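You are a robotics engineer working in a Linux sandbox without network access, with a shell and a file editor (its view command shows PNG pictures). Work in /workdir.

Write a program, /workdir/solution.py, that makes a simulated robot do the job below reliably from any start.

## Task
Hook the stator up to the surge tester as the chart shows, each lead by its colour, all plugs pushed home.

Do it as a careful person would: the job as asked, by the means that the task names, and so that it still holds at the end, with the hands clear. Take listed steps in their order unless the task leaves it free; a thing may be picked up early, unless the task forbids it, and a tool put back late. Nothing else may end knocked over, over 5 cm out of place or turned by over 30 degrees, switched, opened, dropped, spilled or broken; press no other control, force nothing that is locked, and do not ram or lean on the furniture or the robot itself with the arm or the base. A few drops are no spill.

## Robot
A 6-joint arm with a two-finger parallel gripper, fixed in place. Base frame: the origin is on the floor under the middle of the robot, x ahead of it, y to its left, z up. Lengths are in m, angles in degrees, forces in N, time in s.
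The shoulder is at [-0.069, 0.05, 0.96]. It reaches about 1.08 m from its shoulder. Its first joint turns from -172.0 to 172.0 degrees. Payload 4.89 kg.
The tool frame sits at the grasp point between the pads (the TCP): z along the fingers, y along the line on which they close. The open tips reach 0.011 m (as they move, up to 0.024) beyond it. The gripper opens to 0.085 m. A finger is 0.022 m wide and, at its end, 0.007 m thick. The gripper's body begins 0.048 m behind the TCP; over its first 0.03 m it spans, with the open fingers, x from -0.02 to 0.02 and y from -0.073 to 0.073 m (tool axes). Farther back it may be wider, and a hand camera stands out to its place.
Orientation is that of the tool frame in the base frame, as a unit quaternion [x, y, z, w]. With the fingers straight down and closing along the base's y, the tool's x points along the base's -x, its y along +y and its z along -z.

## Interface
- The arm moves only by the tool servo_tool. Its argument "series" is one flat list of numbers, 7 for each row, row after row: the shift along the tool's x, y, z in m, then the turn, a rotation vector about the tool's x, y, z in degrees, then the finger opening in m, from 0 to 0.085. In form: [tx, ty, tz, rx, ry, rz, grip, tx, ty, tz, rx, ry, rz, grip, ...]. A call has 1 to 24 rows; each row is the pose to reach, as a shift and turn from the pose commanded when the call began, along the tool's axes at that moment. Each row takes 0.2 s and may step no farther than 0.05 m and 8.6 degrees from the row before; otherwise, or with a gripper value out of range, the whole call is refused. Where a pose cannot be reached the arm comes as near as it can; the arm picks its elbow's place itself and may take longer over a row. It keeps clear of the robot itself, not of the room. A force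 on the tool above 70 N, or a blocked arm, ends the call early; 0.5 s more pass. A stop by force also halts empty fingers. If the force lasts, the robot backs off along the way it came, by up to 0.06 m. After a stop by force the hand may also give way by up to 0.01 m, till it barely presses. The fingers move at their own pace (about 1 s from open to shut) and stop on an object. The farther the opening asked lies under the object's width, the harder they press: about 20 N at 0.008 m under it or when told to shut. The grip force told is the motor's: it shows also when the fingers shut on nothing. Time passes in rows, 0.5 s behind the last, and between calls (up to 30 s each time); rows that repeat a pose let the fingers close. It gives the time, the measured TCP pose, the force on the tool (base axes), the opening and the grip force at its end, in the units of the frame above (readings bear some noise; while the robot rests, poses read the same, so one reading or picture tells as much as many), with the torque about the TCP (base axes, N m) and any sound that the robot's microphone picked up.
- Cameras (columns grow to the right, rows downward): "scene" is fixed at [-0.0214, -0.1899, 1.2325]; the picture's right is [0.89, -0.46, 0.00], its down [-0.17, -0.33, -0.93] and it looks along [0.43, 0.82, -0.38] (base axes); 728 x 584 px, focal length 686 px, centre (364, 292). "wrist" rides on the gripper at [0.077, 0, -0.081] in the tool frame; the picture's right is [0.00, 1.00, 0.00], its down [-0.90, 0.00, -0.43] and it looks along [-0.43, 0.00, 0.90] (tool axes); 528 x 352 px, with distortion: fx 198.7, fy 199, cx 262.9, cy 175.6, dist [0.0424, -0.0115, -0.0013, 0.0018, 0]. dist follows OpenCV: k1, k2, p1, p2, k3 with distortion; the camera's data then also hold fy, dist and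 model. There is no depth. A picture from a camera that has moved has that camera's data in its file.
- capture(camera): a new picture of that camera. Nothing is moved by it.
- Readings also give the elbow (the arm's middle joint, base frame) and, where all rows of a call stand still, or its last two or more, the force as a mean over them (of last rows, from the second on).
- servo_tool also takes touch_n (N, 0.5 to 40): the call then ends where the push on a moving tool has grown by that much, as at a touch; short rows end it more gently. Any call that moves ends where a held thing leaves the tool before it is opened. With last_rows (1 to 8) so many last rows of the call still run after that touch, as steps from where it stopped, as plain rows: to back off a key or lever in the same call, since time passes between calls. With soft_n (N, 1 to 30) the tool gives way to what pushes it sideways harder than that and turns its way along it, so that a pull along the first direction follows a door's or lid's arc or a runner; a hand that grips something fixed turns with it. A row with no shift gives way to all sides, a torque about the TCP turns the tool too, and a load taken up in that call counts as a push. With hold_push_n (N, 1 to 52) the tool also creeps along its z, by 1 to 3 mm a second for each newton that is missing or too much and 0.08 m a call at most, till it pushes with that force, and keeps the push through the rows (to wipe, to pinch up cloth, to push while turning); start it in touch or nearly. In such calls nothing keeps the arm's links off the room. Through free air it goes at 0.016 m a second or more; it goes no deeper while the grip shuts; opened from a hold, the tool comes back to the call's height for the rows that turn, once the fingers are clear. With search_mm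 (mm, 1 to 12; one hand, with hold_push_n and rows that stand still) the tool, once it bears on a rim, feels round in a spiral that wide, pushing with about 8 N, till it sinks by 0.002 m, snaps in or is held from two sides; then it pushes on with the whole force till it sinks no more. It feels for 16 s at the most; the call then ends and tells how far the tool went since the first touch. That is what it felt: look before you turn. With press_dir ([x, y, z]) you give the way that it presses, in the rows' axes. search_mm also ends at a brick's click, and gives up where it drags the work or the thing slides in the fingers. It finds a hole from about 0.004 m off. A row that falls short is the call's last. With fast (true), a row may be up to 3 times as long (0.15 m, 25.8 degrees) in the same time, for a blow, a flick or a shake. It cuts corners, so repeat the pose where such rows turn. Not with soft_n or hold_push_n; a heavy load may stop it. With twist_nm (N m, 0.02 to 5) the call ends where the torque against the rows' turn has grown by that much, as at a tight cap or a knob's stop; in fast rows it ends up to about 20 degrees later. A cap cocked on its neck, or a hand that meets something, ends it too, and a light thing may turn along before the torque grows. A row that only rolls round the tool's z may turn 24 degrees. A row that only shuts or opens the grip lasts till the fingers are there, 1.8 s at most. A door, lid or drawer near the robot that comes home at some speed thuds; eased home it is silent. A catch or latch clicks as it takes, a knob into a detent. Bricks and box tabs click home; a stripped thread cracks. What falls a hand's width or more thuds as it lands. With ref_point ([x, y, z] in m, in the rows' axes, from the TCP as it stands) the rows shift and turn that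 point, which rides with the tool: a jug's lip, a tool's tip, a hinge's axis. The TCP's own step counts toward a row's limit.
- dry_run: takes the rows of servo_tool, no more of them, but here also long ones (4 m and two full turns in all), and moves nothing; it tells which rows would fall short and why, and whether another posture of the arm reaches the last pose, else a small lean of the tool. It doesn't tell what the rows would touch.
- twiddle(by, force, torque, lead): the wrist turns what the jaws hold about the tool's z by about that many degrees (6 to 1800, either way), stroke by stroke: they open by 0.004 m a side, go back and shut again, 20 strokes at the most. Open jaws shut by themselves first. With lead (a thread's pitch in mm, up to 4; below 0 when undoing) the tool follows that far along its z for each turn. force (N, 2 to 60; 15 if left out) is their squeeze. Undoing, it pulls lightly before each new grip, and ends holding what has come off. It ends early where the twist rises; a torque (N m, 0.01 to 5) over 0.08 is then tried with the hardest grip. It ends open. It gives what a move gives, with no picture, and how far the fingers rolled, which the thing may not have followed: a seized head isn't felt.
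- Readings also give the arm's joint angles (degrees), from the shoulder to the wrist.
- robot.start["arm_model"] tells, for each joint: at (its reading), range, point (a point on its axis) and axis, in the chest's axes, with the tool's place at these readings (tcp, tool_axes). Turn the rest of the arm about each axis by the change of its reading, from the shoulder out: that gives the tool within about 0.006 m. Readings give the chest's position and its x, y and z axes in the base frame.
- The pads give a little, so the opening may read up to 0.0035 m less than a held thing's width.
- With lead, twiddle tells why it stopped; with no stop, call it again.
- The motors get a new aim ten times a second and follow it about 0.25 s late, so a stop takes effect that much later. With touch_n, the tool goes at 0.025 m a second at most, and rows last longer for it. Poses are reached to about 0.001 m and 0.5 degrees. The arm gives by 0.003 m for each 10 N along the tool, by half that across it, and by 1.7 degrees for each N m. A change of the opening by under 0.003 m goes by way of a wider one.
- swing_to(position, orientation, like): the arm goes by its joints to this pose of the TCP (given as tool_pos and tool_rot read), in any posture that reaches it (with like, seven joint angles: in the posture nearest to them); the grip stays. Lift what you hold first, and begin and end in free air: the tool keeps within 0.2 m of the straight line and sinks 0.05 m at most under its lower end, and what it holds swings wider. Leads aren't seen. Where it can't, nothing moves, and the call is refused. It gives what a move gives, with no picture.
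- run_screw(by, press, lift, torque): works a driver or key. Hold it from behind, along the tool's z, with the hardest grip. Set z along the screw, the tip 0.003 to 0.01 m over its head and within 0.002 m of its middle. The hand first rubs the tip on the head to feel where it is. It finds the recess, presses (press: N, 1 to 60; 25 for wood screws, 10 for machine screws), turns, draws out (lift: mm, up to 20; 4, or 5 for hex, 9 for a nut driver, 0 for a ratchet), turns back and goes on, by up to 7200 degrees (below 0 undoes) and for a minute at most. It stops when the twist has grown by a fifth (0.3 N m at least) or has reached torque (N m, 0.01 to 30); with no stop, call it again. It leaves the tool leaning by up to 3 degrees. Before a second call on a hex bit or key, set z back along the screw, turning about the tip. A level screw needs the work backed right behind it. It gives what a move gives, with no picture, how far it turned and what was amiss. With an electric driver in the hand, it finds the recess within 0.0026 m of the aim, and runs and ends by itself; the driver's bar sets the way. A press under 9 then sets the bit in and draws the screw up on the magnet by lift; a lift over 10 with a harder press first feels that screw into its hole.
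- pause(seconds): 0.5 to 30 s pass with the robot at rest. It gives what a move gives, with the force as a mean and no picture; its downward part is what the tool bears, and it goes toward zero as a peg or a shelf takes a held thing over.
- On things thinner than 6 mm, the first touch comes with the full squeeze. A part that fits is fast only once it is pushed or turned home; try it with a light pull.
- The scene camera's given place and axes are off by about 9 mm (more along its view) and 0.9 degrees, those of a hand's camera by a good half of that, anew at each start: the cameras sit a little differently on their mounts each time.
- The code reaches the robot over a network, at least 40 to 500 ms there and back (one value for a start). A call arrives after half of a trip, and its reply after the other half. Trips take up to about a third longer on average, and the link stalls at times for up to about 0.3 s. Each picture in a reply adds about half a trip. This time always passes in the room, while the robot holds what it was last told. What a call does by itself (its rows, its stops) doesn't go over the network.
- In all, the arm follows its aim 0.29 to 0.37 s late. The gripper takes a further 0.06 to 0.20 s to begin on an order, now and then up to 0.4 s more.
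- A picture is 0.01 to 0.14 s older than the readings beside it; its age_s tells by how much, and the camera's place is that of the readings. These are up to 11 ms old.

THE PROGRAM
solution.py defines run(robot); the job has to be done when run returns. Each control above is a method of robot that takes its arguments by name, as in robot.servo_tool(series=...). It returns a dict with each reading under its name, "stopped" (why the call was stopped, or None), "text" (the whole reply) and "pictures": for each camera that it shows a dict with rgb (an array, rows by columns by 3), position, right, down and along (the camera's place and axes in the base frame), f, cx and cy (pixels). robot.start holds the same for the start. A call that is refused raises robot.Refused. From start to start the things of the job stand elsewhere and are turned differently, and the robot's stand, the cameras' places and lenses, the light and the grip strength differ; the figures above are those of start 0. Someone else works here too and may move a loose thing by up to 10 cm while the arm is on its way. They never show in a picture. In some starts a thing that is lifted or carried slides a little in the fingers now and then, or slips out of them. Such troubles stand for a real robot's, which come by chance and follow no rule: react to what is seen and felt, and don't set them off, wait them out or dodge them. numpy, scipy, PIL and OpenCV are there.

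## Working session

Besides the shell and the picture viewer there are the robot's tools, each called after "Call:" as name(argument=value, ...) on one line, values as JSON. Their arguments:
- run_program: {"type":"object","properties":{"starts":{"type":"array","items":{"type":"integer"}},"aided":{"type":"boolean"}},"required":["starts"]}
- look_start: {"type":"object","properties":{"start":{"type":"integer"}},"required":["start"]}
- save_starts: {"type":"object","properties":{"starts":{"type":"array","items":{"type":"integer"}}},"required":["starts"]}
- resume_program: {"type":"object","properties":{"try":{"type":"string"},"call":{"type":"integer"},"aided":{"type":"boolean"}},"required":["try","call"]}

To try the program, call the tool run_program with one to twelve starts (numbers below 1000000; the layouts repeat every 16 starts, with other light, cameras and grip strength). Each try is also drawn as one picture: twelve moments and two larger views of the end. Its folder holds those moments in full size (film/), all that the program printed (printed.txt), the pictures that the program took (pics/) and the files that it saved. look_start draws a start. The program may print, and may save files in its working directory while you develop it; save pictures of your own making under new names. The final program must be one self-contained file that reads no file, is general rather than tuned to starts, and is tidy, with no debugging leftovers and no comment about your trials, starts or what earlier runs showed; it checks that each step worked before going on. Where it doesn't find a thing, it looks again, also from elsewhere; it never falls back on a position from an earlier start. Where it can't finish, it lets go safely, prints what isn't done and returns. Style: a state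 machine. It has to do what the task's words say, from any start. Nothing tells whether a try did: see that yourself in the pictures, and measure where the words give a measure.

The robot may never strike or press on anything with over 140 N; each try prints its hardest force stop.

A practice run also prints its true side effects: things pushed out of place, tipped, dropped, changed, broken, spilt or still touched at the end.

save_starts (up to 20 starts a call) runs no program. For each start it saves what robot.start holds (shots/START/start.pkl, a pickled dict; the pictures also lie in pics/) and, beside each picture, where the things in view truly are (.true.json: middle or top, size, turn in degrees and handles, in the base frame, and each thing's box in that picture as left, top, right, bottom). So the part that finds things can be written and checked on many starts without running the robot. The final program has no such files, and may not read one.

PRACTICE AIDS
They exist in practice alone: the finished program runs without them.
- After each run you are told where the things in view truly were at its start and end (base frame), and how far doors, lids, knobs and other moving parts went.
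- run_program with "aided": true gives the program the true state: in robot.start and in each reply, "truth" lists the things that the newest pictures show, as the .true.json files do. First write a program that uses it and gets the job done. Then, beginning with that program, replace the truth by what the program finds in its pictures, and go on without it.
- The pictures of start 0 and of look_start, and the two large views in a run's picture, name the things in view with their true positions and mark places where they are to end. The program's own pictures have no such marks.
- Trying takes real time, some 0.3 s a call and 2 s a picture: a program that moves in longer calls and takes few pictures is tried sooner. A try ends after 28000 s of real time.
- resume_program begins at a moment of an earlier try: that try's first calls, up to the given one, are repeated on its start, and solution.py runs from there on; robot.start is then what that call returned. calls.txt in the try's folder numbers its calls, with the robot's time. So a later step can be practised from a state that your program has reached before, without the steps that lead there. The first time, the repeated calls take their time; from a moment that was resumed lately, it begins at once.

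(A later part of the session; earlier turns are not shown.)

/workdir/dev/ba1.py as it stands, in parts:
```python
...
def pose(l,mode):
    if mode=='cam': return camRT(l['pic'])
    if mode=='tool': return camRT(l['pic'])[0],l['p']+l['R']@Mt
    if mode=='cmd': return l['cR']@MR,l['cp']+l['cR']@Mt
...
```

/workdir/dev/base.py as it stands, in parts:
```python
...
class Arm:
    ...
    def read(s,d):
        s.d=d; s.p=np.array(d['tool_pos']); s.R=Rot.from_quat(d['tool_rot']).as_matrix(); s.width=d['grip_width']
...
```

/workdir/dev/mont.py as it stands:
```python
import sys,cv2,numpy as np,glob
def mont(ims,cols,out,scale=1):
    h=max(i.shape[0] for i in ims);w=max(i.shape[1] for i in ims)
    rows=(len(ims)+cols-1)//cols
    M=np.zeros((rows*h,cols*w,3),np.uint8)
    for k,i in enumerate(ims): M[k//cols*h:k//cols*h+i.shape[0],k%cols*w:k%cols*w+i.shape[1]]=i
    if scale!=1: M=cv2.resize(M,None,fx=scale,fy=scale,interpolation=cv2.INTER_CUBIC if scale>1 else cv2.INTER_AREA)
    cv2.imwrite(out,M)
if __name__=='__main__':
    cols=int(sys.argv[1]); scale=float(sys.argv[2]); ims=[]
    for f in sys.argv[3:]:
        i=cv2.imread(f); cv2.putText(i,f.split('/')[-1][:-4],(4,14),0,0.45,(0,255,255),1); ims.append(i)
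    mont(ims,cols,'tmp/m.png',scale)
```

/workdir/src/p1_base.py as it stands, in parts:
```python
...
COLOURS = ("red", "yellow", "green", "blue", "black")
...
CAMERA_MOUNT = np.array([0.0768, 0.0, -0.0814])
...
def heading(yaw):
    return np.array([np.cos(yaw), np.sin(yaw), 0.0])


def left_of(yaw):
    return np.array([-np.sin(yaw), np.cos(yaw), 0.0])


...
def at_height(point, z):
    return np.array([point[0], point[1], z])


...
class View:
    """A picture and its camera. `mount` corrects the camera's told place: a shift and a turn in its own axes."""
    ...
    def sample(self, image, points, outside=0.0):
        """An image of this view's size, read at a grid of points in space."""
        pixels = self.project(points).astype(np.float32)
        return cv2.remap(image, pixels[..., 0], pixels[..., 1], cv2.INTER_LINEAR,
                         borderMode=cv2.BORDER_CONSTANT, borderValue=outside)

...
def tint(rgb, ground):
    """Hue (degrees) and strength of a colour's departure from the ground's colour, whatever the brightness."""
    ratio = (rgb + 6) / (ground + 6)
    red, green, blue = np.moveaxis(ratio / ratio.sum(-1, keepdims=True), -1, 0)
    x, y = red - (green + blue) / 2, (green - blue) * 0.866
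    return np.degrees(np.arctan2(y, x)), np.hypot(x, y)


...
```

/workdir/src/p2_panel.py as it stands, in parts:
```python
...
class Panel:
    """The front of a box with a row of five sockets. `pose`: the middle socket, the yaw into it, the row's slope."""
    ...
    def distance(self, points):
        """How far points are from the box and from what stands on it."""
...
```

Call:
run_program(starts=[32,34,35,37,38,39,41,42,43,44,45,46], aided=true)

```text
start 32: the program ran to its end; ended at 27 s after 20 calls; force stops 0; side effects: none; picture: runs/011_start32/film.png
truly, at the start (base frame, m): red test lead middle [0.297, 0.558, 0.743]; red test plug middle [0.296, 0.816, 0.746], turned 3.0 degrees; red test plug middle [0.298, 0.3, 0.746], turned 7.0 degrees; yellow test lead middle [0.374, 0.655, 0.743]; yellow test plug middle [0.395, 0.909, 0.746], turned -7.0 degrees; yellow test plug middle [0.358, 0.4, 0.746], turned 170.0 degrees; blue test lead middle [0.266, 0.575, 0.743]; blue test plug middle [0.262, 0.833, 0.746], turned 3.0 degrees; blue test plug middle [0.269, 0.317, 0.746], turned 172.0 degrees; black test lead middle [0.449, 0.467, 0.743]; black test plug middle [0.423, 0.723, 0.746], turned 8.0 degrees; black test plug middle [0.474, 0.21, 0.746], turned 172.0 degrees; green test lead middle [0.366, 0.652, 0.744]; green test plug middle [0.439, 0.898, 0.746], turned 167.0 degrees; green test plug middle [0.318, 0.401, 0.746], turned -3.0 degrees; small rotor middle [0.41, 0.125, 0.807], turned -90.0 degrees
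truly, at the end (base frame, m): red test lead middle [0.297, 0.558, 0.743]; red test plug middle [0.296, 0.816, 0.746], turned 3.0 degrees; red test plug middle [0.298, 0.3, 0.746], turned 7.0 degrees; yellow test lead middle [0.374, 0.655, 0.743]; yellow test plug middle [0.395, 0.909, 0.746], turned -7.0 degrees; yellow test plug middle [0.358, 0.4, 0.746], turned 170.0 degrees; blue test lead middle [0.266, 0.575, 0.743]; blue test plug middle [0.262, 0.833, 0.746], turned 3.0 degrees; blue test plug middle [0.269, 0.317, 0.746], turned 172.0 degrees; black test lead middle [0.449, 0.467, 0.743]; black test plug middle [0.423, 0.723, 0.746], turned 8.0 degrees; black test plug middle [0.474, 0.21, 0.746], turned 172.0 degrees; green test lead middle [0.366, 0.652, 0.744]; green test plug middle [0.439, 0.898, 0.746], turned 167.0 degrees; green test plug middle [0.318, 0.401, 0.746], turned -3.0 degrees; surge tester middle [0.562, 0.677, 0.803], turned -90.0 degrees
0.1 [26, 17]

start 34: the program ran to its end; ended at 30 s after 20 calls; force stops 0; side effects: none; picture: runs/011_start34/film.png
truly, at the start (base frame, m): red test lead middle [0.306, 0.515, 0.743]; red test plug middle [0.297, 0.769, 0.746], turned 18.0 degrees; red test plug middle [0.305, 0.259, 0.746], turned 6.0 degrees; yellow test lead middle [0.367, 0.51, 0.743]; yellow test plug middle [0.367, 0.768, 0.746], turned 2.0 degrees; yellow test plug middle [0.367, 0.252, 0.746], turned 177.0 degrees; blue test lead middle [0.243, 0.463, 0.743]; blue test plug middle [0.245, 0.721, 0.746], turned 2.0 degrees; blue test plug middle [0.24, 0.205, 0.746], turned 156.0 degrees; black test lead middle [0.428, 0.465, 0.743]; black test plug middle [0.428, 0.722, 0.746], turned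 -4.0 degrees; black test plug middle [0.442, 0.209, 0.746], turned -178.0 degrees; green test lead middle [0.265, 0.593, 0.743]; green test plug middle [0.257, 0.85, 0.746], turned 6.0 degrees; green test plug middle [0.311, 0.347, 0.746], turned -153.0 degrees
truly, at the end (base frame, m): red test lead middle [0.306, 0.515, 0.743]; red test plug middle [0.297, 0.769, 0.746], turned 18.0 degrees; red test plug middle [0.305, 0.259, 0.746], turned 6.0 degrees; yellow test lead middle [0.367, 0.51, 0.743]; yellow test plug middle [0.367, 0.768, 0.746], turned 2.0 degrees; yellow test plug middle [0.367, 0.252, 0.746], turned 177.0 degrees; blue test lead middle [0.243, 0.463, 0.743]; blue test plug middle [0.245, 0.721, 0.746], turned 2.0 degrees; blue test plug middle [0.24, 0.205, 0.746], turned 156.0 degrees; black test lead middle [0.428, 0.465, 0.743]; black test plug middle [0.428, 0.722, 0.746], turned -4.0 degrees; black test plug middle [0.442, 0.209, 0.746], turned -178.0 degrees; green test lead middle [0.265, 0.593, 0.743]; green test plug middle [0.257, 0.85, 0.746], turned 6.0 degrees; green test plug middle [0.311, 0.347, 0.746], turned -153.0 degrees; surge tester middle [0.561, 0.637, 0.803], turned -87.0 degrees
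0.06 [27, 21]

start 35: the program ran to its end; ended at 28 s after 20 calls; force stops 0; side effects: none; picture: runs/011_start35/film.png
truly, at the start (base frame, m): red test lead middle [0.396, 0.66, 0.743]; red test plug middle [0.412, 0.917, 0.746], turned 2.0 degrees; red test plug middle [0.377, 0.402, 0.746], turned 23.0 degrees; yellow test lead middle [0.467, 0.572, 0.743]; yellow test plug middle [0.471, 0.83, 0.746], turned 1.0 degrees; yellow test plug middle [0.462, 0.314, 0.746], turned 176.0 degrees; blue test lead middle [0.341, 0.521, 0.743]; blue test plug middle [0.342, 0.779, 0.746], turned 2.0 degrees; blue test plug middle [0.338, 0.263, 0.746], turned 172.0 degrees; black test lead middle [0.511, 0.504, 0.743]; black test plug middle [0.498, 0.762, 0.746], turned 4.0 degrees; black test plug middle [0.522, 0.247, 0.746], turned 170.0 degrees; green test lead middle [0.406, 0.579, 0.743]; green test plug middle [0.338, 0.822, 0.746], turned 31.0 degrees; green test plug middle [0.423, 0.323, 0.746], turned -179.0 degrees; surge tester middle [0.648, 0.664, 0.803], turned -93.0 degrees
truly, at the end (base frame, m): red test lead middle [0.396, 0.66, 0.743]; red test plug middle [0.412, 0.917, 0.746], turned 2.0 degrees; red test plug middle [0.377, 0.402, 0.746], turned 23.0 degrees; yellow test lead middle [0.467, 0.572, 0.743]; yellow test plug middle [0.471, 0.83, 0.746], turned 1.0 degrees; yellow test plug middle [0.462, 0.314, 0.746], turned 176.0 degrees; blue test lead middle [0.341, 0.521, 0.743]; blue test plug middle [0.342, 0.779, 0.746], turned 2.0 degrees; blue test plug middle [0.338, 0.263, 0.746], turned 172.0 degrees; black test lead middle [0.511, 0.504, 0.743]; black test plug middle [0.498, 0.762, 0.746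], turned 4.0 degrees; black test plug middle [0.522, 0.247, 0.746], turned 170.0 degrees; green test lead middle [0.406, 0.579, 0.743]; green test plug middle [0.338, 0.822, 0.746], turned 31.0 degrees; green test plug middle [0.423, 0.323, 0.746], turned -179.0 degrees; surge tester middle [0.648, 0.664, 0.803], turned -93.0 degrees
0.08 [22, 29]

start 37: the program ran to its end; ended at 31 s after 21 calls; force stops 0; side effects: none; picture: runs/011_start37/film.png
truly, at the start (base frame, m): red test lead middle [0.344, -0.526, 0.744]; red test plug middle [0.513, -0.333, 0.746], turned -40.0 degrees; red test plug middle [0.17, -0.713, 0.747], turned 160.0 degrees; yellow test lead middle [0.466, -0.561, 0.743]; yellow test plug middle [0.646, -0.381, 0.746], turned -41.0 degrees; yellow test plug middle [0.281, -0.733, 0.747], turned -63.0 degrees; blue test lead middle [0.29, -0.589, 0.744]; blue test plug middle [0.477, -0.413, 0.746], turned 136.0 degrees; blue test plug middle [0.106, -0.769, 0.746], turned -42.0 degrees; black test lead middle [0.358, -0.741, 0.743]; black test plug middle [0.544, -0.562, 0.746], turned -44.0 degrees; black test plug middle [0.173, -0.921, 0.746], turned 130.0 degrees; green test lead middle [0.396, -0.61, 0.744]; green test plug middle [0.609, -0.471, 0.746], turned -71.0 degrees; green test plug middle [0.197, -0.772, 0.746], turned 126.0 degrees; fan cowl middle [-0.007, -0.955, 0.755], turned -135.0 degrees
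truly, at the end (base frame, m): red test lead middle [0.344, -0.526, 0.744]; red test plug middle [0.513, -0.333, 0.746], turned -40.0 degrees; red test plug middle [0.17, -0.713, 0.747], turned 160.0 degrees; yellow test lead middle [0.466, -0.561, 0.743]; yellow test plug middle [0.646, -0.381, 0.746], turned -41.0 degrees; yellow test plug middle [0.281, -0.733, 0.747], turned -63.0 degrees; blue test lead middle [0.29, -0.589, 0.744]; blue test plug middle [0.477, -0.413, 0.746], turned 136.0 degrees; blue test plug middle [0.106, -0.769, 0.746], turned -42.0 degrees; black test lead middle [0.358, -0.741, 0.743]; black test plug middle [0.544, -0.562, 0.746], turned -44.0 degrees; black test plug middle [0.173, -0.921, 0.746], turned 130.0 degrees; green test lead middle [0.396, -0.61, 0.744]; green test plug middle [0.609, -0.471, 0.746], turned -71.0 degrees; green test plug middle [0.197, -0.772, 0.746], turned 126.0 degrees; surge tester middle [0.602, -0.694, 0.803], turned -122.0 degrees
0.06 [30, 21]

start 38: the program ran to its end; ended at 26 s after 20 calls; force stops 0; side effects: none; picture: runs/011_start38/film.png
truly, at the start (base frame, m): red test lead middle [0.368, 0.536, 0.743]; red test plug middle [0.38, 0.794, 0.746], turned -3.0 degrees; red test plug middle [0.358, 0.277, 0.746], turned 12.0 degrees; yellow test lead middle [0.369, 0.553, 0.744]; yellow test plug middle [0.327, 0.805, 0.746], turned -173.0 degrees; yellow test plug middle [0.401, 0.3, 0.746], turned 7.0 degrees; blue test lead middle [0.318, 0.472, 0.743]; blue test plug middle [0.323, 0.729, 0.746], turned 4.0 degrees; blue test plug middle [0.304, 0.214, 0.746], turned 175.0 degrees; black test lead middle [0.455, 0.51, 0.743]; black test plug middle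 [0.425, 0.766, 0.746], turned 9.0 degrees; black test plug middle [0.482, 0.253, 0.746], turned 173.0 degrees; green test lead middle [0.41, 0.406, 0.743]; green test plug middle [0.433, 0.661, 0.746], turned -15.0 degrees; green test plug middle [0.42, 0.148, 0.746], turned 157.0 degrees; small rotor middle [0.46, 0.025, 0.807], turned -90.0 degrees
truly, at the end (base frame, m): red test lead middle [0.368, 0.536, 0.743]; red test plug middle [0.38, 0.794, 0.746], turned -3.0 degrees; red test plug middle [0.358, 0.277, 0.746], turned 12.0 degrees; yellow test lead middle [0.369, 0.553, 0.744]; yellow test plug middle [0.327, 0.805, 0.746], turned -173.0 degrees; yellow test plug middle [0.401, 0.3, 0.746], turned 7.0 degrees; blue test lead middle [0.318, 0.472, 0.743]; blue test plug middle [0.323, 0.729, 0.746], turned 4.0 degrees; blue test plug middle [0.304, 0.214, 0.746], turned 175.0 degrees; black test lead middle [0.455, 0.51, 0.743]; black test plug middle [0.425, 0.766, 0.746], turned 9.0 degrees; black test plug middle [0.482, 0.253, 0.746], turned 173.0 degrees; green test lead middle [0.41, 0.406, 0.743]; green test plug middle [0.433, 0.661, 0.746], turned -15.0 degrees; green test plug middle [0.42, 0.148, 0.746], turned 157.0 degrees; surge tester middle [0.589, 0.569, 0.803], turned -88.0 degrees
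0.08 [21, 28]

start 39: the program ran to its end; ended at 33 s after 20 calls; force stops 0; side effects: none; picture: runs/011_start39/film.png
truly, at the start (base frame, m): red test lead middle [0.308, 0.47, 0.743]; red test plug middle [0.294, 0.728, 0.746], turned 6.0 degrees; red test plug middle [0.321, 0.212, 0.746], turned 9.0 degrees; yellow test lead middle [0.44, 0.678, 0.743]; yellow test plug middle [0.451, 0.935, 0.746], turned 0.0 degrees; yellow test plug middle [0.428, 0.42, 0.746], turned 173.0 degrees; blue test lead middle [0.251, 0.585, 0.743]; blue test plug middle [0.26, 0.843, 0.746], turned 0.0 degrees; blue test plug middle [0.241, 0.327, 0.746], turned 169.0 degrees; black test lead middle [0.382, 0.548, 0.743]; black test plug middle [0.398, 0.806, 0.746], turned -3.0 degrees; black test plug middle [0.366, 0.291, 0.746], turned 168.0 degrees; green test lead middle [0.415, 0.503, 0.743]; green test plug middle [0.405, 0.759, 0.746], turned 11.0 degrees; green test plug middle [0.401, 0.246, 0.746], turned 116.0 degrees
truly, at the end (base frame, m): red test lead middle [0.308, 0.47, 0.743]; red test plug middle [0.294, 0.728, 0.746], turned 6.0 degrees; red test plug middle [0.321, 0.212, 0.746], turned 9.0 degrees; yellow test lead middle [0.44, 0.678, 0.743]; yellow test plug middle [0.451, 0.935, 0.746], turned 0.0 degrees; yellow test plug middle [0.428, 0.42, 0.746], turned 173.0 degrees; blue test lead middle [0.251, 0.585, 0.743]; blue test plug middle [0.26, 0.843, 0.746], turned 0.0 degrees; blue test plug middle [0.241, 0.327, 0.746], turned 169.0 degrees; black test lead middle [0.382, 0.548, 0.743]; black test plug middle [0.398, 0.806, 0.746], turned -3.0 degrees; black test plug middle [0.366, 0.291, 0.746],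 turned 168.0 degrees; green test lead middle [0.415, 0.503, 0.743]; green test plug middle [0.405, 0.759, 0.746], turned 11.0 degrees; green test plug middle [0.401, 0.246, 0.746], turned 116.0 degrees; surge tester middle [0.577, 0.662, 0.803], turned -81.0 degrees
0.05 [31, 27]

start 41: the program ran to its end; ended at 27 s after 20 calls; force stops 0; side effects: none; picture: runs/011_start41/film.png
truly, at the start (base frame, m): red test lead middle [0.346, 0.67, 0.743]; red test plug middle [0.36, 0.926, 0.746], turned 0.0 degrees; red test plug middle [0.316, 0.417, 0.747], turned -7.0 degrees; yellow test lead middle [0.416, 0.542, 0.743]; yellow test plug middle [0.417, 0.799, 0.746], turned 2.0 degrees; yellow test plug middle [0.413, 0.284, 0.746], turned 177.0 degrees; blue test lead middle [0.33, 0.476, 0.743]; blue test plug middle [0.329, 0.722, 0.746], turned -25.0 degrees; blue test plug middle [0.377, 0.226, 0.746], turned 149.0 degrees; black test lead middle [0.471, 0.515, 0.743]; black test plug middle [0.485, 0.773, 0.746], turned -2.0 degrees; black test plug middle [0.454, 0.258, 0.746], turned 164.0 degrees; green test lead middle [0.379, 0.568, 0.743]; green test plug middle [0.381, 0.826, 0.746], turned 2.0 degrees; green test plug middle [0.388, 0.311, 0.746], turned 164.0 degrees
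truly, at the end (base frame, m): red test lead middle [0.346, 0.67, 0.743]; red test plug middle [0.36, 0.926, 0.746], turned 0.0 degrees; red test plug middle [0.316, 0.417, 0.747], turned -7.0 degrees; yellow test lead middle [0.416, 0.542, 0.743]; yellow test plug middle [0.417, 0.799, 0.746], turned 2.0 degrees; yellow test plug middle [0.413, 0.284, 0.746], turned 177.0 degrees; blue test lead middle [0.33, 0.476, 0.743]; blue test plug middle [0.329, 0.722, 0.746], turned -25.0 degrees; blue test plug middle [0.377, 0.226, 0.746], turned 149.0 degrees; black test lead middle [0.471, 0.515, 0.743]; black test plug middle [0.485, 0.773, 0.746], turned -2.0 degrees; black test plug middle [0.454, 0.258, 0.746], turned 164.0 degrees; green test lead middle [0.379, 0.568, 0.743]; green test plug middle [0.381, 0.826, 0.746], turned 2.0 degrees; green test plug middle [0.388, 0.311, 0.746], turned 164.0 degrees; surge tester middle [0.614, 0.656, 0.803], turned -94.0 degrees
0.11 [21, 27]

start 42: the program ran to its end; ended at 29 s after 20 calls; force stops 0; side effects: none; picture: runs/011_start42/film.png
truly, at the start (base frame, m): red test lead middle [0.344, 0.528, 0.743]; red test plug middle [0.343, 0.786, 0.746], turned 3.0 degrees; red test plug middle [0.343, 0.27, 0.746], turned 6.0 degrees; yellow test lead middle [0.495, 0.394, 0.744]; yellow test plug middle [0.488, 0.636, 0.746], turned -22.0 degrees; yellow test plug middle [0.564, 0.152, 0.746], turned 16.0 degrees; blue test lead middle [0.43, 0.618, 0.743]; blue test plug middle [0.433, 0.874, 0.746], turned 2.0 degrees; blue test plug middle [0.426, 0.364, 0.747], turned -24.0 degrees; black test lead middle [0.413, 0.485, 0.744]; black test plug middle [0.419, 0.74, 0.746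], turned 178.0 degrees; black test plug middle [0.417, 0.229, 0.746], turned -1.0 degrees; green test lead middle [0.382, 0.495, 0.743]; green test plug middle [0.377, 0.753, 0.746], turned 3.0 degrees; green test plug middle [0.385, 0.237, 0.746], turned 166.0 degrees; surge tester middle [0.601, 0.623, 0.803], turned -89.0 degrees
truly, at the end (base frame, m): red test lead middle [0.344, 0.528, 0.743]; red test plug middle [0.343, 0.786, 0.746], turned 3.0 degrees; red test plug middle [0.343, 0.27, 0.746], turned 6.0 degrees; yellow test lead middle [0.495, 0.394, 0.744]; yellow test plug middle [0.488, 0.636, 0.746], turned -22.0 degrees; yellow test plug middle [0.564, 0.152, 0.746], turned 16.0 degrees; blue test lead middle [0.43, 0.618, 0.743]; blue test plug middle [0.433, 0.874, 0.746], turned 2.0 degrees; blue test plug middle [0.426, 0.364, 0.747], turned -24.0 degrees; black test lead middle [0.413, 0.485, 0.744]; black test plug middle [0.419, 0.74, 0.746], turned 178.0 degrees; black test plug middle [0.417, 0.229, 0.746], turned -1.0 degrees; green test lead middle [0.382, 0.495, 0.743]; green test plug middle [0.377, 0.753, 0.746], turned 3.0 degrees; green test plug middle [0.385, 0.237, 0.746], turned 166.0 degrees; surge tester middle [0.601, 0.623, 0.803], turned -89.0 degrees
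0.07 [20, 27]

start 43: the program ran to its end; ended at 27 s after 20 calls; force stops 0; side effects: none; picture: runs/011_start43/film.png
truly, at the start (base frame, m): red test lead middle [0.354, 0.539, 0.744]; red test plug middle [0.424, 0.778, 0.746], turned -33.0 degrees; red test plug middle [0.348, 0.284, 0.746], turned 179.0 degrees; yellow test lead middle [0.49, 0.626, 0.743]; yellow test plug middle [0.502, 0.882, 0.746], turned 178.0 degrees; yellow test plug middle [0.492, 0.369, 0.746], turned 1.0 degrees; blue test lead middle [0.326, 0.644, 0.744]; blue test plug middle [0.344, 0.898, 0.746], turned -180.0 degrees; blue test plug middle [0.323, 0.387, 0.746], turned -5.0 degrees; black test lead middle [0.461, 0.526, 0.743]; black test plug middle [0.448, 0.784, 0.746], turned 8.0 degrees; black test plug middle [0.49, 0.271, 0.746], turned -172.0 degrees; green test lead middle [0.35, 0.605, 0.743]; green test plug middle [0.308, 0.86, 0.746], turned 7.0 degrees; green test plug middle [0.392, 0.351, 0.746], turned 176.0 degrees
truly, at the end (base frame, m): red test lead middle [0.354, 0.539, 0.744]; red test plug middle [0.424, 0.778, 0.746], turned -33.0 degrees; red test plug middle [0.348, 0.284, 0.746], turned 179.0 degrees; yellow test lead middle [0.49, 0.626, 0.743]; yellow test plug middle [0.502, 0.882, 0.746], turned 178.0 degrees; yellow test plug middle [0.492, 0.369, 0.746], turned 1.0 degrees; blue test lead middle [0.326, 0.644, 0.744]; blue test plug middle [0.344, 0.898, 0.746], turned -180.0 degrees; blue test plug middle [0.323, 0.387, 0.746], turned -5.0 degrees; black test lead middle [0.461, 0.526, 0.743]; black test plug middle [0.448, 0.784, 0.746], turned 8.0 degrees; black test plug middle [0.49, 0.271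, 0.746], turned -172.0 degrees; green test lead middle [0.35, 0.605, 0.743]; green test plug middle [0.308, 0.86, 0.746], turned 7.0 degrees; green test plug middle [0.392, 0.351, 0.746], turned 176.0 degrees; surge tester middle [0.59, 0.684, 0.804], turned -73.0 degrees
0.08 [30, 23]

start 44: the program ran to its end; ended at 29 s after 20 calls; force stops 0; side effects: none; picture: runs/011_start44/film.png
truly, at the start (base frame, m): red test lead middle [0.349, 0.592, 0.743]; red test plug middle [0.349, 0.85, 0.746], turned 3.0 degrees; red test plug middle [0.349, 0.334, 0.746], turned 7.0 degrees; yellow test lead middle [0.443, 0.521, 0.744]; yellow test plug middle [0.457, 0.777, 0.746], turned -13.0 degrees; yellow test plug middle [0.438, 0.264, 0.746], turned 173.0 degrees; blue test lead middle [0.31, 0.523, 0.743]; blue test plug middle [0.318, 0.78, 0.746], turned 0.0 degrees; blue test plug middle [0.3, 0.265, 0.746], turned 169.0 degrees; black test lead middle [0.434, 0.685, 0.743]; black test plug middle [0.45, 0.941, 0.746], turned 1.0 degrees; black test plug middle [0.363, 0.442, 0.746], turned 141.0 degrees; green test lead middle [0.473, 0.607, 0.743]; green test plug middle [0.474, 0.864, 0.746], turned 4.0 degrees; green test plug middle [0.471, 0.349, 0.746], turned 6.0 degrees; small rotor middle [0.46, 0.175, 0.807], turned -90.0 degrees
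truly, at the end (base frame, m): red test lead middle [0.349, 0.592, 0.743]; red test plug middle [0.349, 0.85, 0.746], turned 3.0 degrees; red test plug middle [0.349, 0.334, 0.746], turned 7.0 degrees; yellow test lead middle [0.443, 0.521, 0.744]; yellow test plug middle [0.457, 0.777, 0.746], turned -13.0 degrees; yellow test plug middle [0.438, 0.264, 0.746], turned 173.0 degrees; blue test lead middle [0.31, 0.523, 0.743]; blue test plug middle [0.318, 0.78, 0.746], turned 0.0 degrees; blue test plug middle [0.3, 0.265, 0.746], turned 169.0 degrees; black test lead middle [0.434, 0.685, 0.743]; black test plug middle [0.45, 0.941, 0.746], turned 1.0 degrees; black test plug middle [0.363, 0.442, 0.746], turned 141.0 degrees; green test lead middle [0.473, 0.607, 0.743]; green test plug middle [0.474, 0.864, 0.746], turned 4.0 degrees; green test plug middle [0.471, 0.349, 0.746], turned 6.0 degrees; surge tester middle [0.596, 0.727, 0.803], turned -83.0 degrees
0.06 [31, 22]

start 45: the program ran to its end; ended at 25 s after 20 calls; force stops 0; side effects: none; picture: runs/011_start45/film.png
truly, at the start (base frame, m): red test lead middle [0.317, 0.484, 0.743]; red test plug middle [0.3, 0.741, 0.746], turned 6.0 degrees; red test plug middle [0.333, 0.226, 0.746], turned 10.0 degrees; yellow test lead middle [0.452, 0.624, 0.743]; yellow test plug middle [0.409, 0.874, 0.746], turned 11.0 degrees; yellow test plug middle [0.466, 0.372, 0.746], turned -3.0 degrees; blue test lead middle [0.281, 0.671, 0.743]; blue test plug middle [0.303, 0.928, 0.746], turned -3.0 degrees; blue test plug middle [0.258, 0.414, 0.746], turned 167.0 degrees; black test lead middle [0.446, 0.517, 0.744]; black test plug middle [0.393, 0.761, 0.747], turned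 25.0 degrees; black test plug middle [0.451, 0.26, 0.746], turned -179.0 degrees; green test lead middle [0.378, 0.553, 0.743]; green test plug middle [0.338, 0.808, 0.746], turned 11.0 degrees; green test plug middle [0.417, 0.298, 0.746], turned 176.0 degrees
truly, at the end (base frame, m): red test lead middle [0.317, 0.484, 0.743]; red test plug middle [0.3, 0.741, 0.746], turned 6.0 degrees; red test plug middle [0.333, 0.226, 0.746], turned 10.0 degrees; yellow test lead middle [0.452, 0.624, 0.743]; yellow test plug middle [0.409, 0.874, 0.746], turned 11.0 degrees; yellow test plug middle [0.466, 0.372, 0.746], turned -3.0 degrees; blue test lead middle [0.281, 0.671, 0.743]; blue test plug middle [0.303, 0.928, 0.746], turned -3.0 degrees; blue test plug middle [0.258, 0.414, 0.746], turned 167.0 degrees; black test lead middle [0.446, 0.517, 0.744]; black test plug middle [0.393, 0.761, 0.747], turned 25.0 degrees; black test plug middle [0.451, 0.26, 0.746], turned -179.0 degrees; green test lead middle [0.378, 0.553, 0.743]; green test plug middle [0.338, 0.808, 0.746], turned 11.0 degrees; green test plug middle [0.417, 0.298, 0.746], turned 176.0 degrees; surge tester middle [0.555, 0.675, 0.803], turned -82.0 degrees
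0.07 [25, 24]

start 46: the program ran to its end; ended at 30 s after 20 calls; force stops 0; side effects: none; picture: runs/011_start46/film.png
truly, at the start (base frame, m): red test lead middle [0.299, 0.542, 0.743]; red test plug middle [0.299, 0.8, 0.746], turned 3.0 degrees; red test plug middle [0.299, 0.284, 0.746], turned 5.0 degrees; yellow test lead middle [0.391, 0.639, 0.743]; yellow test plug middle [0.363, 0.895, 0.746], turned 8.0 degrees; yellow test plug middle [0.398, 0.381, 0.746], turned 173.0 degrees; blue test lead middle [0.248, 0.564, 0.743]; blue test plug middle [0.255, 0.822, 0.746], turned 1.0 degrees; blue test plug middle [0.24, 0.306, 0.746], turned 170.0 degrees; black test lead middle [0.427, 0.546, 0.744]; black test plug middle [0.407, 0.802, 0.746], turned 178.0 degrees; black test plug middle [0.445, 0.29, 0.747], turned -9.0 degrees; green test lead middle [0.434, 0.472, 0.743]; green test plug middle [0.427, 0.727, 0.746], turned 2.0 degrees; green test plug middle [0.433, 0.217, 0.746], turned 176.0 degrees; stator contact block middle [0.568, 0.41, 0.831], turned -90.0 degrees
truly, at the end (base frame, m): red test lead middle [0.299, 0.542, 0.743]; red test plug middle [0.299, 0.8, 0.746], turned 3.0 degrees; red test plug middle [0.299, 0.284, 0.746], turned 5.0 degrees; yellow test lead middle [0.391, 0.639, 0.743]; yellow test plug middle [0.363, 0.895, 0.746], turned 8.0 degrees; yellow test plug middle [0.398, 0.381, 0.746], turned 173.0 degrees; blue test lead middle [0.248, 0.564, 0.743]; blue test plug middle [0.255, 0.822, 0.746], turned 1.0 degrees; blue test plug middle [0.24, 0.306, 0.746], turned 170.0 degrees; black test lead middle [0.427, 0.546, 0.744]; black test plug middle [0.407, 0.802, 0.746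], turned 178.0 degrees; black test plug middle [0.445, 0.29, 0.747], turned -9.0 degrees; green test lead middle [0.434, 0.472, 0.743]; green test plug middle [0.427, 0.727, 0.746], turned 2.0 degrees; green test plug middle [0.433, 0.217, 0.746], turned 176.0 degrees; surge tester middle [0.562, 0.678, 0.803], turned -87.0 degrees
0.06 [25, 22]
```

```bash
cd /workdir && cat > dev/data.py <<'E'
import sys,os,glob,json,pickle,re
sys.path.insert(0,'/workdir/dev')
from mont import mont
_src=''.join(open(f).read() for f in sorted(glob.glob('/workdir/src/p*.py')))
exec(compile(_src,'src','exec'),globals())
np.set_printoptions(precision=4,suppress=True,linewidth=170)
def calls(run):
    out=[];f=open(f'{run}/calls.pkl','rb')
    while True:
        try: out.append(pickle.load(f))
        except EOFError: return out
def new_panels():
    return [Panel('tester',(1.0,0.6,0.17),0.17,0.125),Panel('stator',(0.35,1.0,0.2),0.19,0.075,(0.012,0.19,0.09,0.185))]
def load_view(run,n,mount,C):
    p=json.load(open(f'{run}/pics/{n:03d}_wrist.json')); p['rgb']=cv2.imread(f'{run}/pics/{n:03d}_wrist.png')[...,::-1]
    d=[c[3] for c in C if c[0]<=n and c[1]!='keep' and 'tool_rot' in c[3]][-1]
    v=View(p,mount,opening=d['grip_width']); R=Rotation.from_quat(d['tool_rot']).as_matrix()
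    v.tool=R,v.told_place-R@CAMERA_MOUNT; v.n=n
    return v
def survey(run):
    C=calls(run); mount,offset,poses,middle,yaw=[c[3] for c in C if c[1]=='keep' and c[2]=='cal'][-1][:5]
    P=new_panels()
    for p,q in zip(P,poses): p.pose=q
    ns=[int(os.path.basename(f)[:3]) for f in sorted(glob.glob(f'{run}/pics/*_wrist.png'))]
    return P,[load_view(run,n,mount,C) for n in ns],yaw,C
def true_plugs(start):
    out=[]
    for cam in ('scene','wrist'):
        for t in json.load(open(f'/workdir/shots/{start}/pics/000_{cam}.true.json')):
            if 'plug' in t['name'] and not any(np.allclose(t['middle'],o[1]) for o in out): out.append((t['name'].split()[0],np.array(t['middle'])))
    return out
SURVEYS=sorted(glob.glob('/workdir/runs/011_start*')+['/workdir/runs/009_start%d'%s for s in (17,20,24)],key=lambda r:int(r.split('start')[-1])%16)
E
head -c 500 shots/32/pics/000_scene.true.json; echo
python3 - <<'E'
import sys; sys.path.insert(0,'/workdir/dev')
from data import *
ims=[]
for run in SURVEYS:
    P,V,yaw,C=survey(run); front=at_height(np.mean([p.pose[:3] for p in P],0),0.745)
    a,r=np.meshgrid(np.arange(0.13,-0.36,-0.002),np.arange(-0.46,0.46,0.002),indexing='ij')
    g=front+a[...,None]*heading(yaw)-r[...,None]*left_of(yaw)
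    im=np.where((r<-0.12)[...,None],V[-1].sample(V[-1].rgb,g),np.where((r>0.12)[...,None],V[-3].sample(V[-3].rgb,g),V[-2].sample(V[-2].rgb,g)))
    im=np.ascontiguousarray(im[...,::-1]).astype(np.uint8)
    for p in P: im[np.abs(p.distance(g))<0.0015]=(255,0,255)
    cv2.putText(im,str(int(run.split('start')[-1])%16),(4,240),0,0.6,(0,255,255),2); ims.append(im)
mont(ims,3,'tmp/m.png')
E
```

```text
{"time_s": 0.0, "things": [{"name": "red test lead", "centre": [0.297, 0.558, 0.743], "corners": [[0.296, 0.792, 0.746], [0.298, 0.324, 0.746], [0.298, 0.324, 0.746], [0.296, 0.792, 0.746]], "top_z": 0.746, "box": [297, 330, 336, 474]}, {"name": "red test plug", "centre": [0.296, 0.816, 0.746], "size": [0.013, 0.013, 0.052], "yaw": 3.0, "tilt": 90, "foot_top_z": [0.74, 0.753], "box": [293, 321, 301, 332]}, {"name": "red test plug", "centre": [0.298, 0.3, 0.746], "size": [0.013, 0.013, 0.052], "y
```

View /workdir/tmp/m.png

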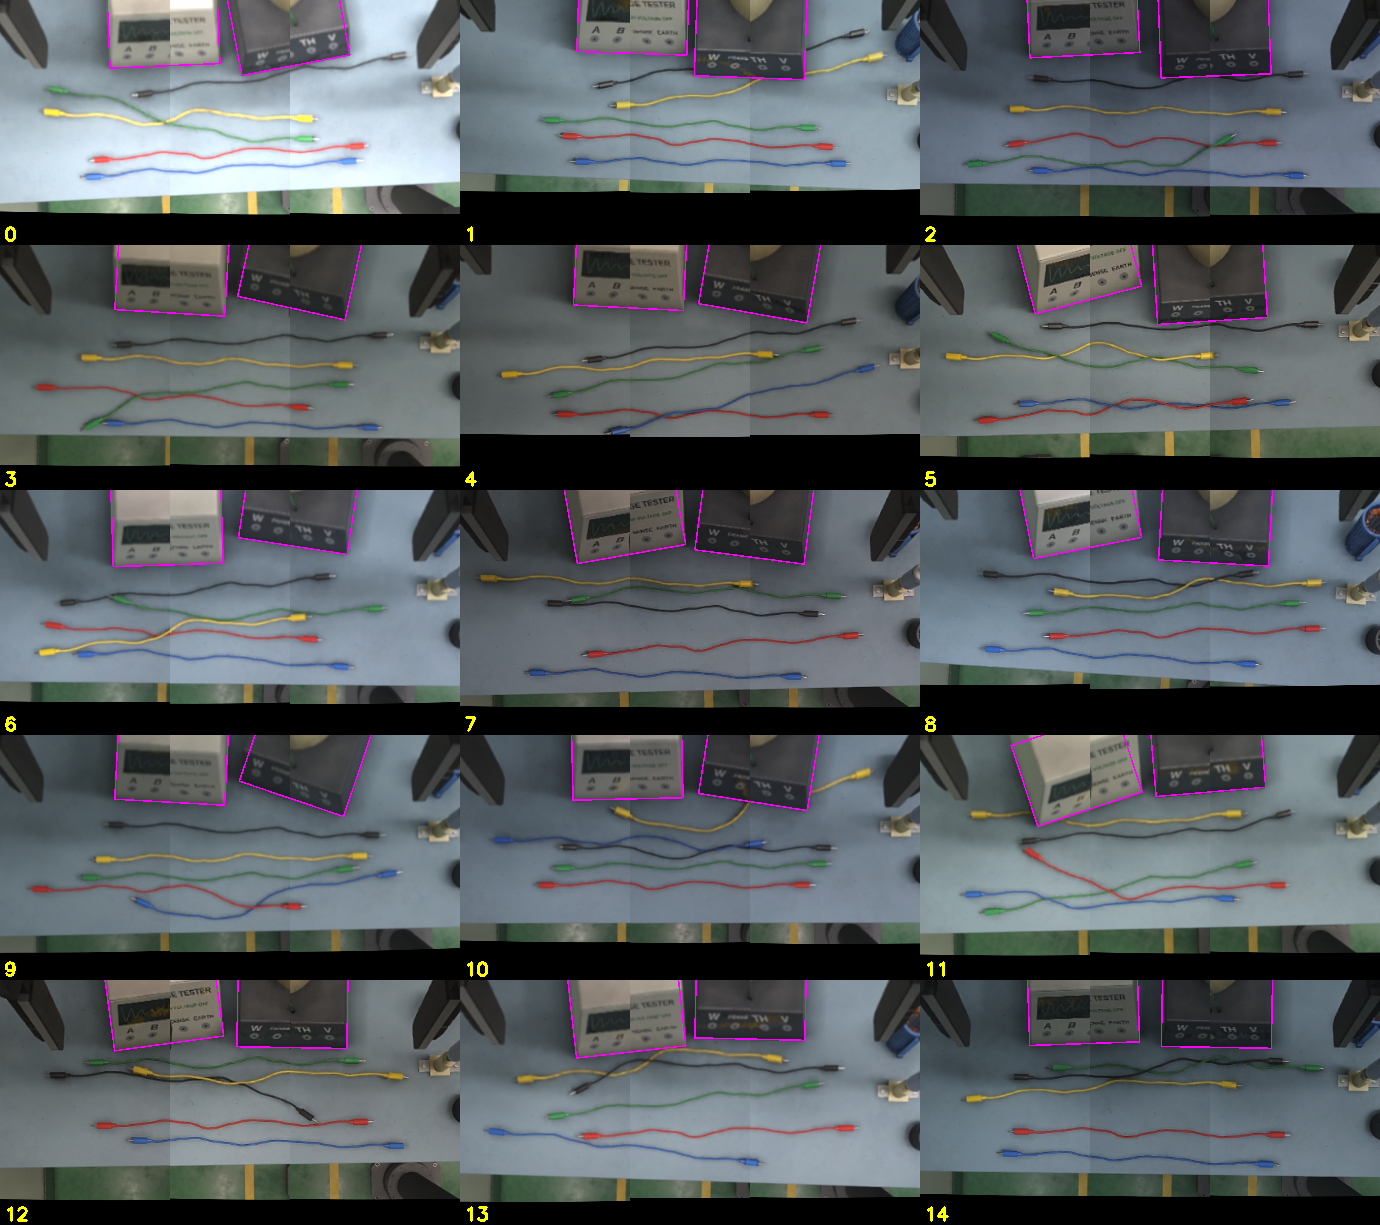

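```bash
cd /workdir && python3 - <<'E'
import re
s=open('dev/data.py').read()
s=s.replace("json.load(open(f'/workdir/shots/{start}/pics/000_{cam}.true.json')):","json.load(open(f'/workdir/shots/{start}/pics/000_{cam}.true.json'))['things']:").replace("t['middle']","t['centre']")
open('dev/data.py','w').write(s)
import sys; sys.path.insert(0,'/workdir/dev')
from data import *
tiles=[]
for run in SURVEYS:
    st=int(run.split('start')[-1]); P,V,yaw,C=survey(run); T=true_plugs(st); out={}
    for col,c in T:
        v=min(V[-3:],key=lambda v:np.linalg.norm(v.place-c))
        a,r=np.meshgrid(np.arange(0.025,-0.025,-0.001),np.arange(-0.04,0.04,0.001),indexing='ij')
        g=c+a[...,None]*heading(yaw)-r[...,None]*left_of(yaw)
        im=v.sample(v.rgb,g); ground=np.median(im.reshape(-1,3),0); core=im[(np.abs(a)<0.004)&(np.abs(r)<0.008)]
        h,s=tint(core,ground); b=core.mean(1)/ground.mean()
        out.setdefault(col,[]).append((np.median(h),np.median(s),np.median(b),np.percentile(b,90)))
        if col=='black': tiles.append(cv2.resize(np.clip(im[...,::-1]*150/ground.mean(),0,255).astype(np.uint8),None,fx=2.5,fy=2.5))
    print(st,ground.round(),' | '.join(f"{c[:3]} "+' '.join(f'{x:.2f}' if k else f'{x:.0f}' for k,x in enumerate(np.mean(out[c],0)[:4 if c=='black' else 3])) for c in COLOURS))
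mont(tiles,6,'tmp/m.png')
E
```

```text
32 [212. 227. 239.] red 4 0.34 0.67 | yel 54 0.29 1.01 | gre 117 0.16 0.77 | blu -145 0.19 0.77 | bla 16 0.05 0.67 0.75
17 [141. 158. 167.] red 3 0.41 0.75 | yel 44 0.23 1.24 | gre 122 0.19 0.72 | blu -141 0.23 0.79 | bla 18 0.05 0.65 0.86
34 [ 96. 105. 118.] red 3 0.44 0.73 | yel 42 0.33 1.22 | gre 124 0.21 0.68 | blu -140 0.23 0.82 | bla 20 0.06 0.53 0.62
35 [104. 112. 111.] red 3 0.47 0.72 | yel 43 0.33 1.22 | gre 122 0.20 0.72 | blu -139 0.22 0.83 | bla 15 0.05 0.52 0.60
20 [92. 98. 98.] red 3 0.46 0.73 | yel 43 0.36 1.22 | gre 119 0.18 0.75 | blu -130 0.15 1.05 | bla 8 0.05 0.56 0.69
37 [110. 117. 118.] red 3 0.47 0.74 | yel 43 0.32 1.29 | gre 121 0.20 0.68 | blu -139 0.20 0.82 | bla 19 0.05 0.67 0.81
38 [119. 134. 146.] red 3 0.44 0.73 | yel 43 0.33 1.17 | gre 118 0.17 0.79 | blu -140 0.23 0.82 | bla 19 0.05 0.54 0.61
39 [ 91.  97. 104.] red 3 0.43 0.73 | yel 41 0.31 1.30 | gre 118 0.16 0.81 | blu -139 0.24 0.78 | bla 21 0.06 0.47 0.58
24 [ 97. 112. 124.] red 3 0.41 0.77 | yel 40 0.28 1.32 | gre 118 0.17 0.81 | blu -140 0.24 0.79 | bla 6 0.04 0.59 0.68
41 [105. 119. 122.] red 3 0.47 0.71 | yel 43 0.33 1.21 | gre 124 0.19 0.75 | blu -140 0.21 0.82 | bla 16 0.05 0.48 0.52
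42 [104. 117. 128.] red 3 0.43 0.74 | yel 41 0.28 1.38 | gre 119 0.17 0.77 | blu -138 0.19 0.91 | bla 22 0.06 0.56 0.67
43 [121. 136. 140.] red 3 0.40 0.76 | yel 41 0.27 1.34 | gre 123 0.20 0.68 | blu -142 0.24 0.77 | bla 20 0.04 0.58 0.70
44 [ 95. 102. 100.] red 3 0.43 0.74 | yel 43 0.31 1.35 | gre 119 0.17 0.84 | blu -141 0.23 0.79 | bla 20 0.05 0.41 0.46
45 [109. 121. 127.] red 3 0.41 0.74 | yel 41 0.30 1.32 | gre 120 0.18 0.74 | blu -141 0.24 0.79 | bla 15 0.05 0.47 0.52
46 [75. 89. 95.] red 3 0.44 0.72 | yel 42 0.34 1.23 | gre 117 0.16 0.84 | blu -140 0.23 0.80 | bla 13 0.05 0.51 0.66
```

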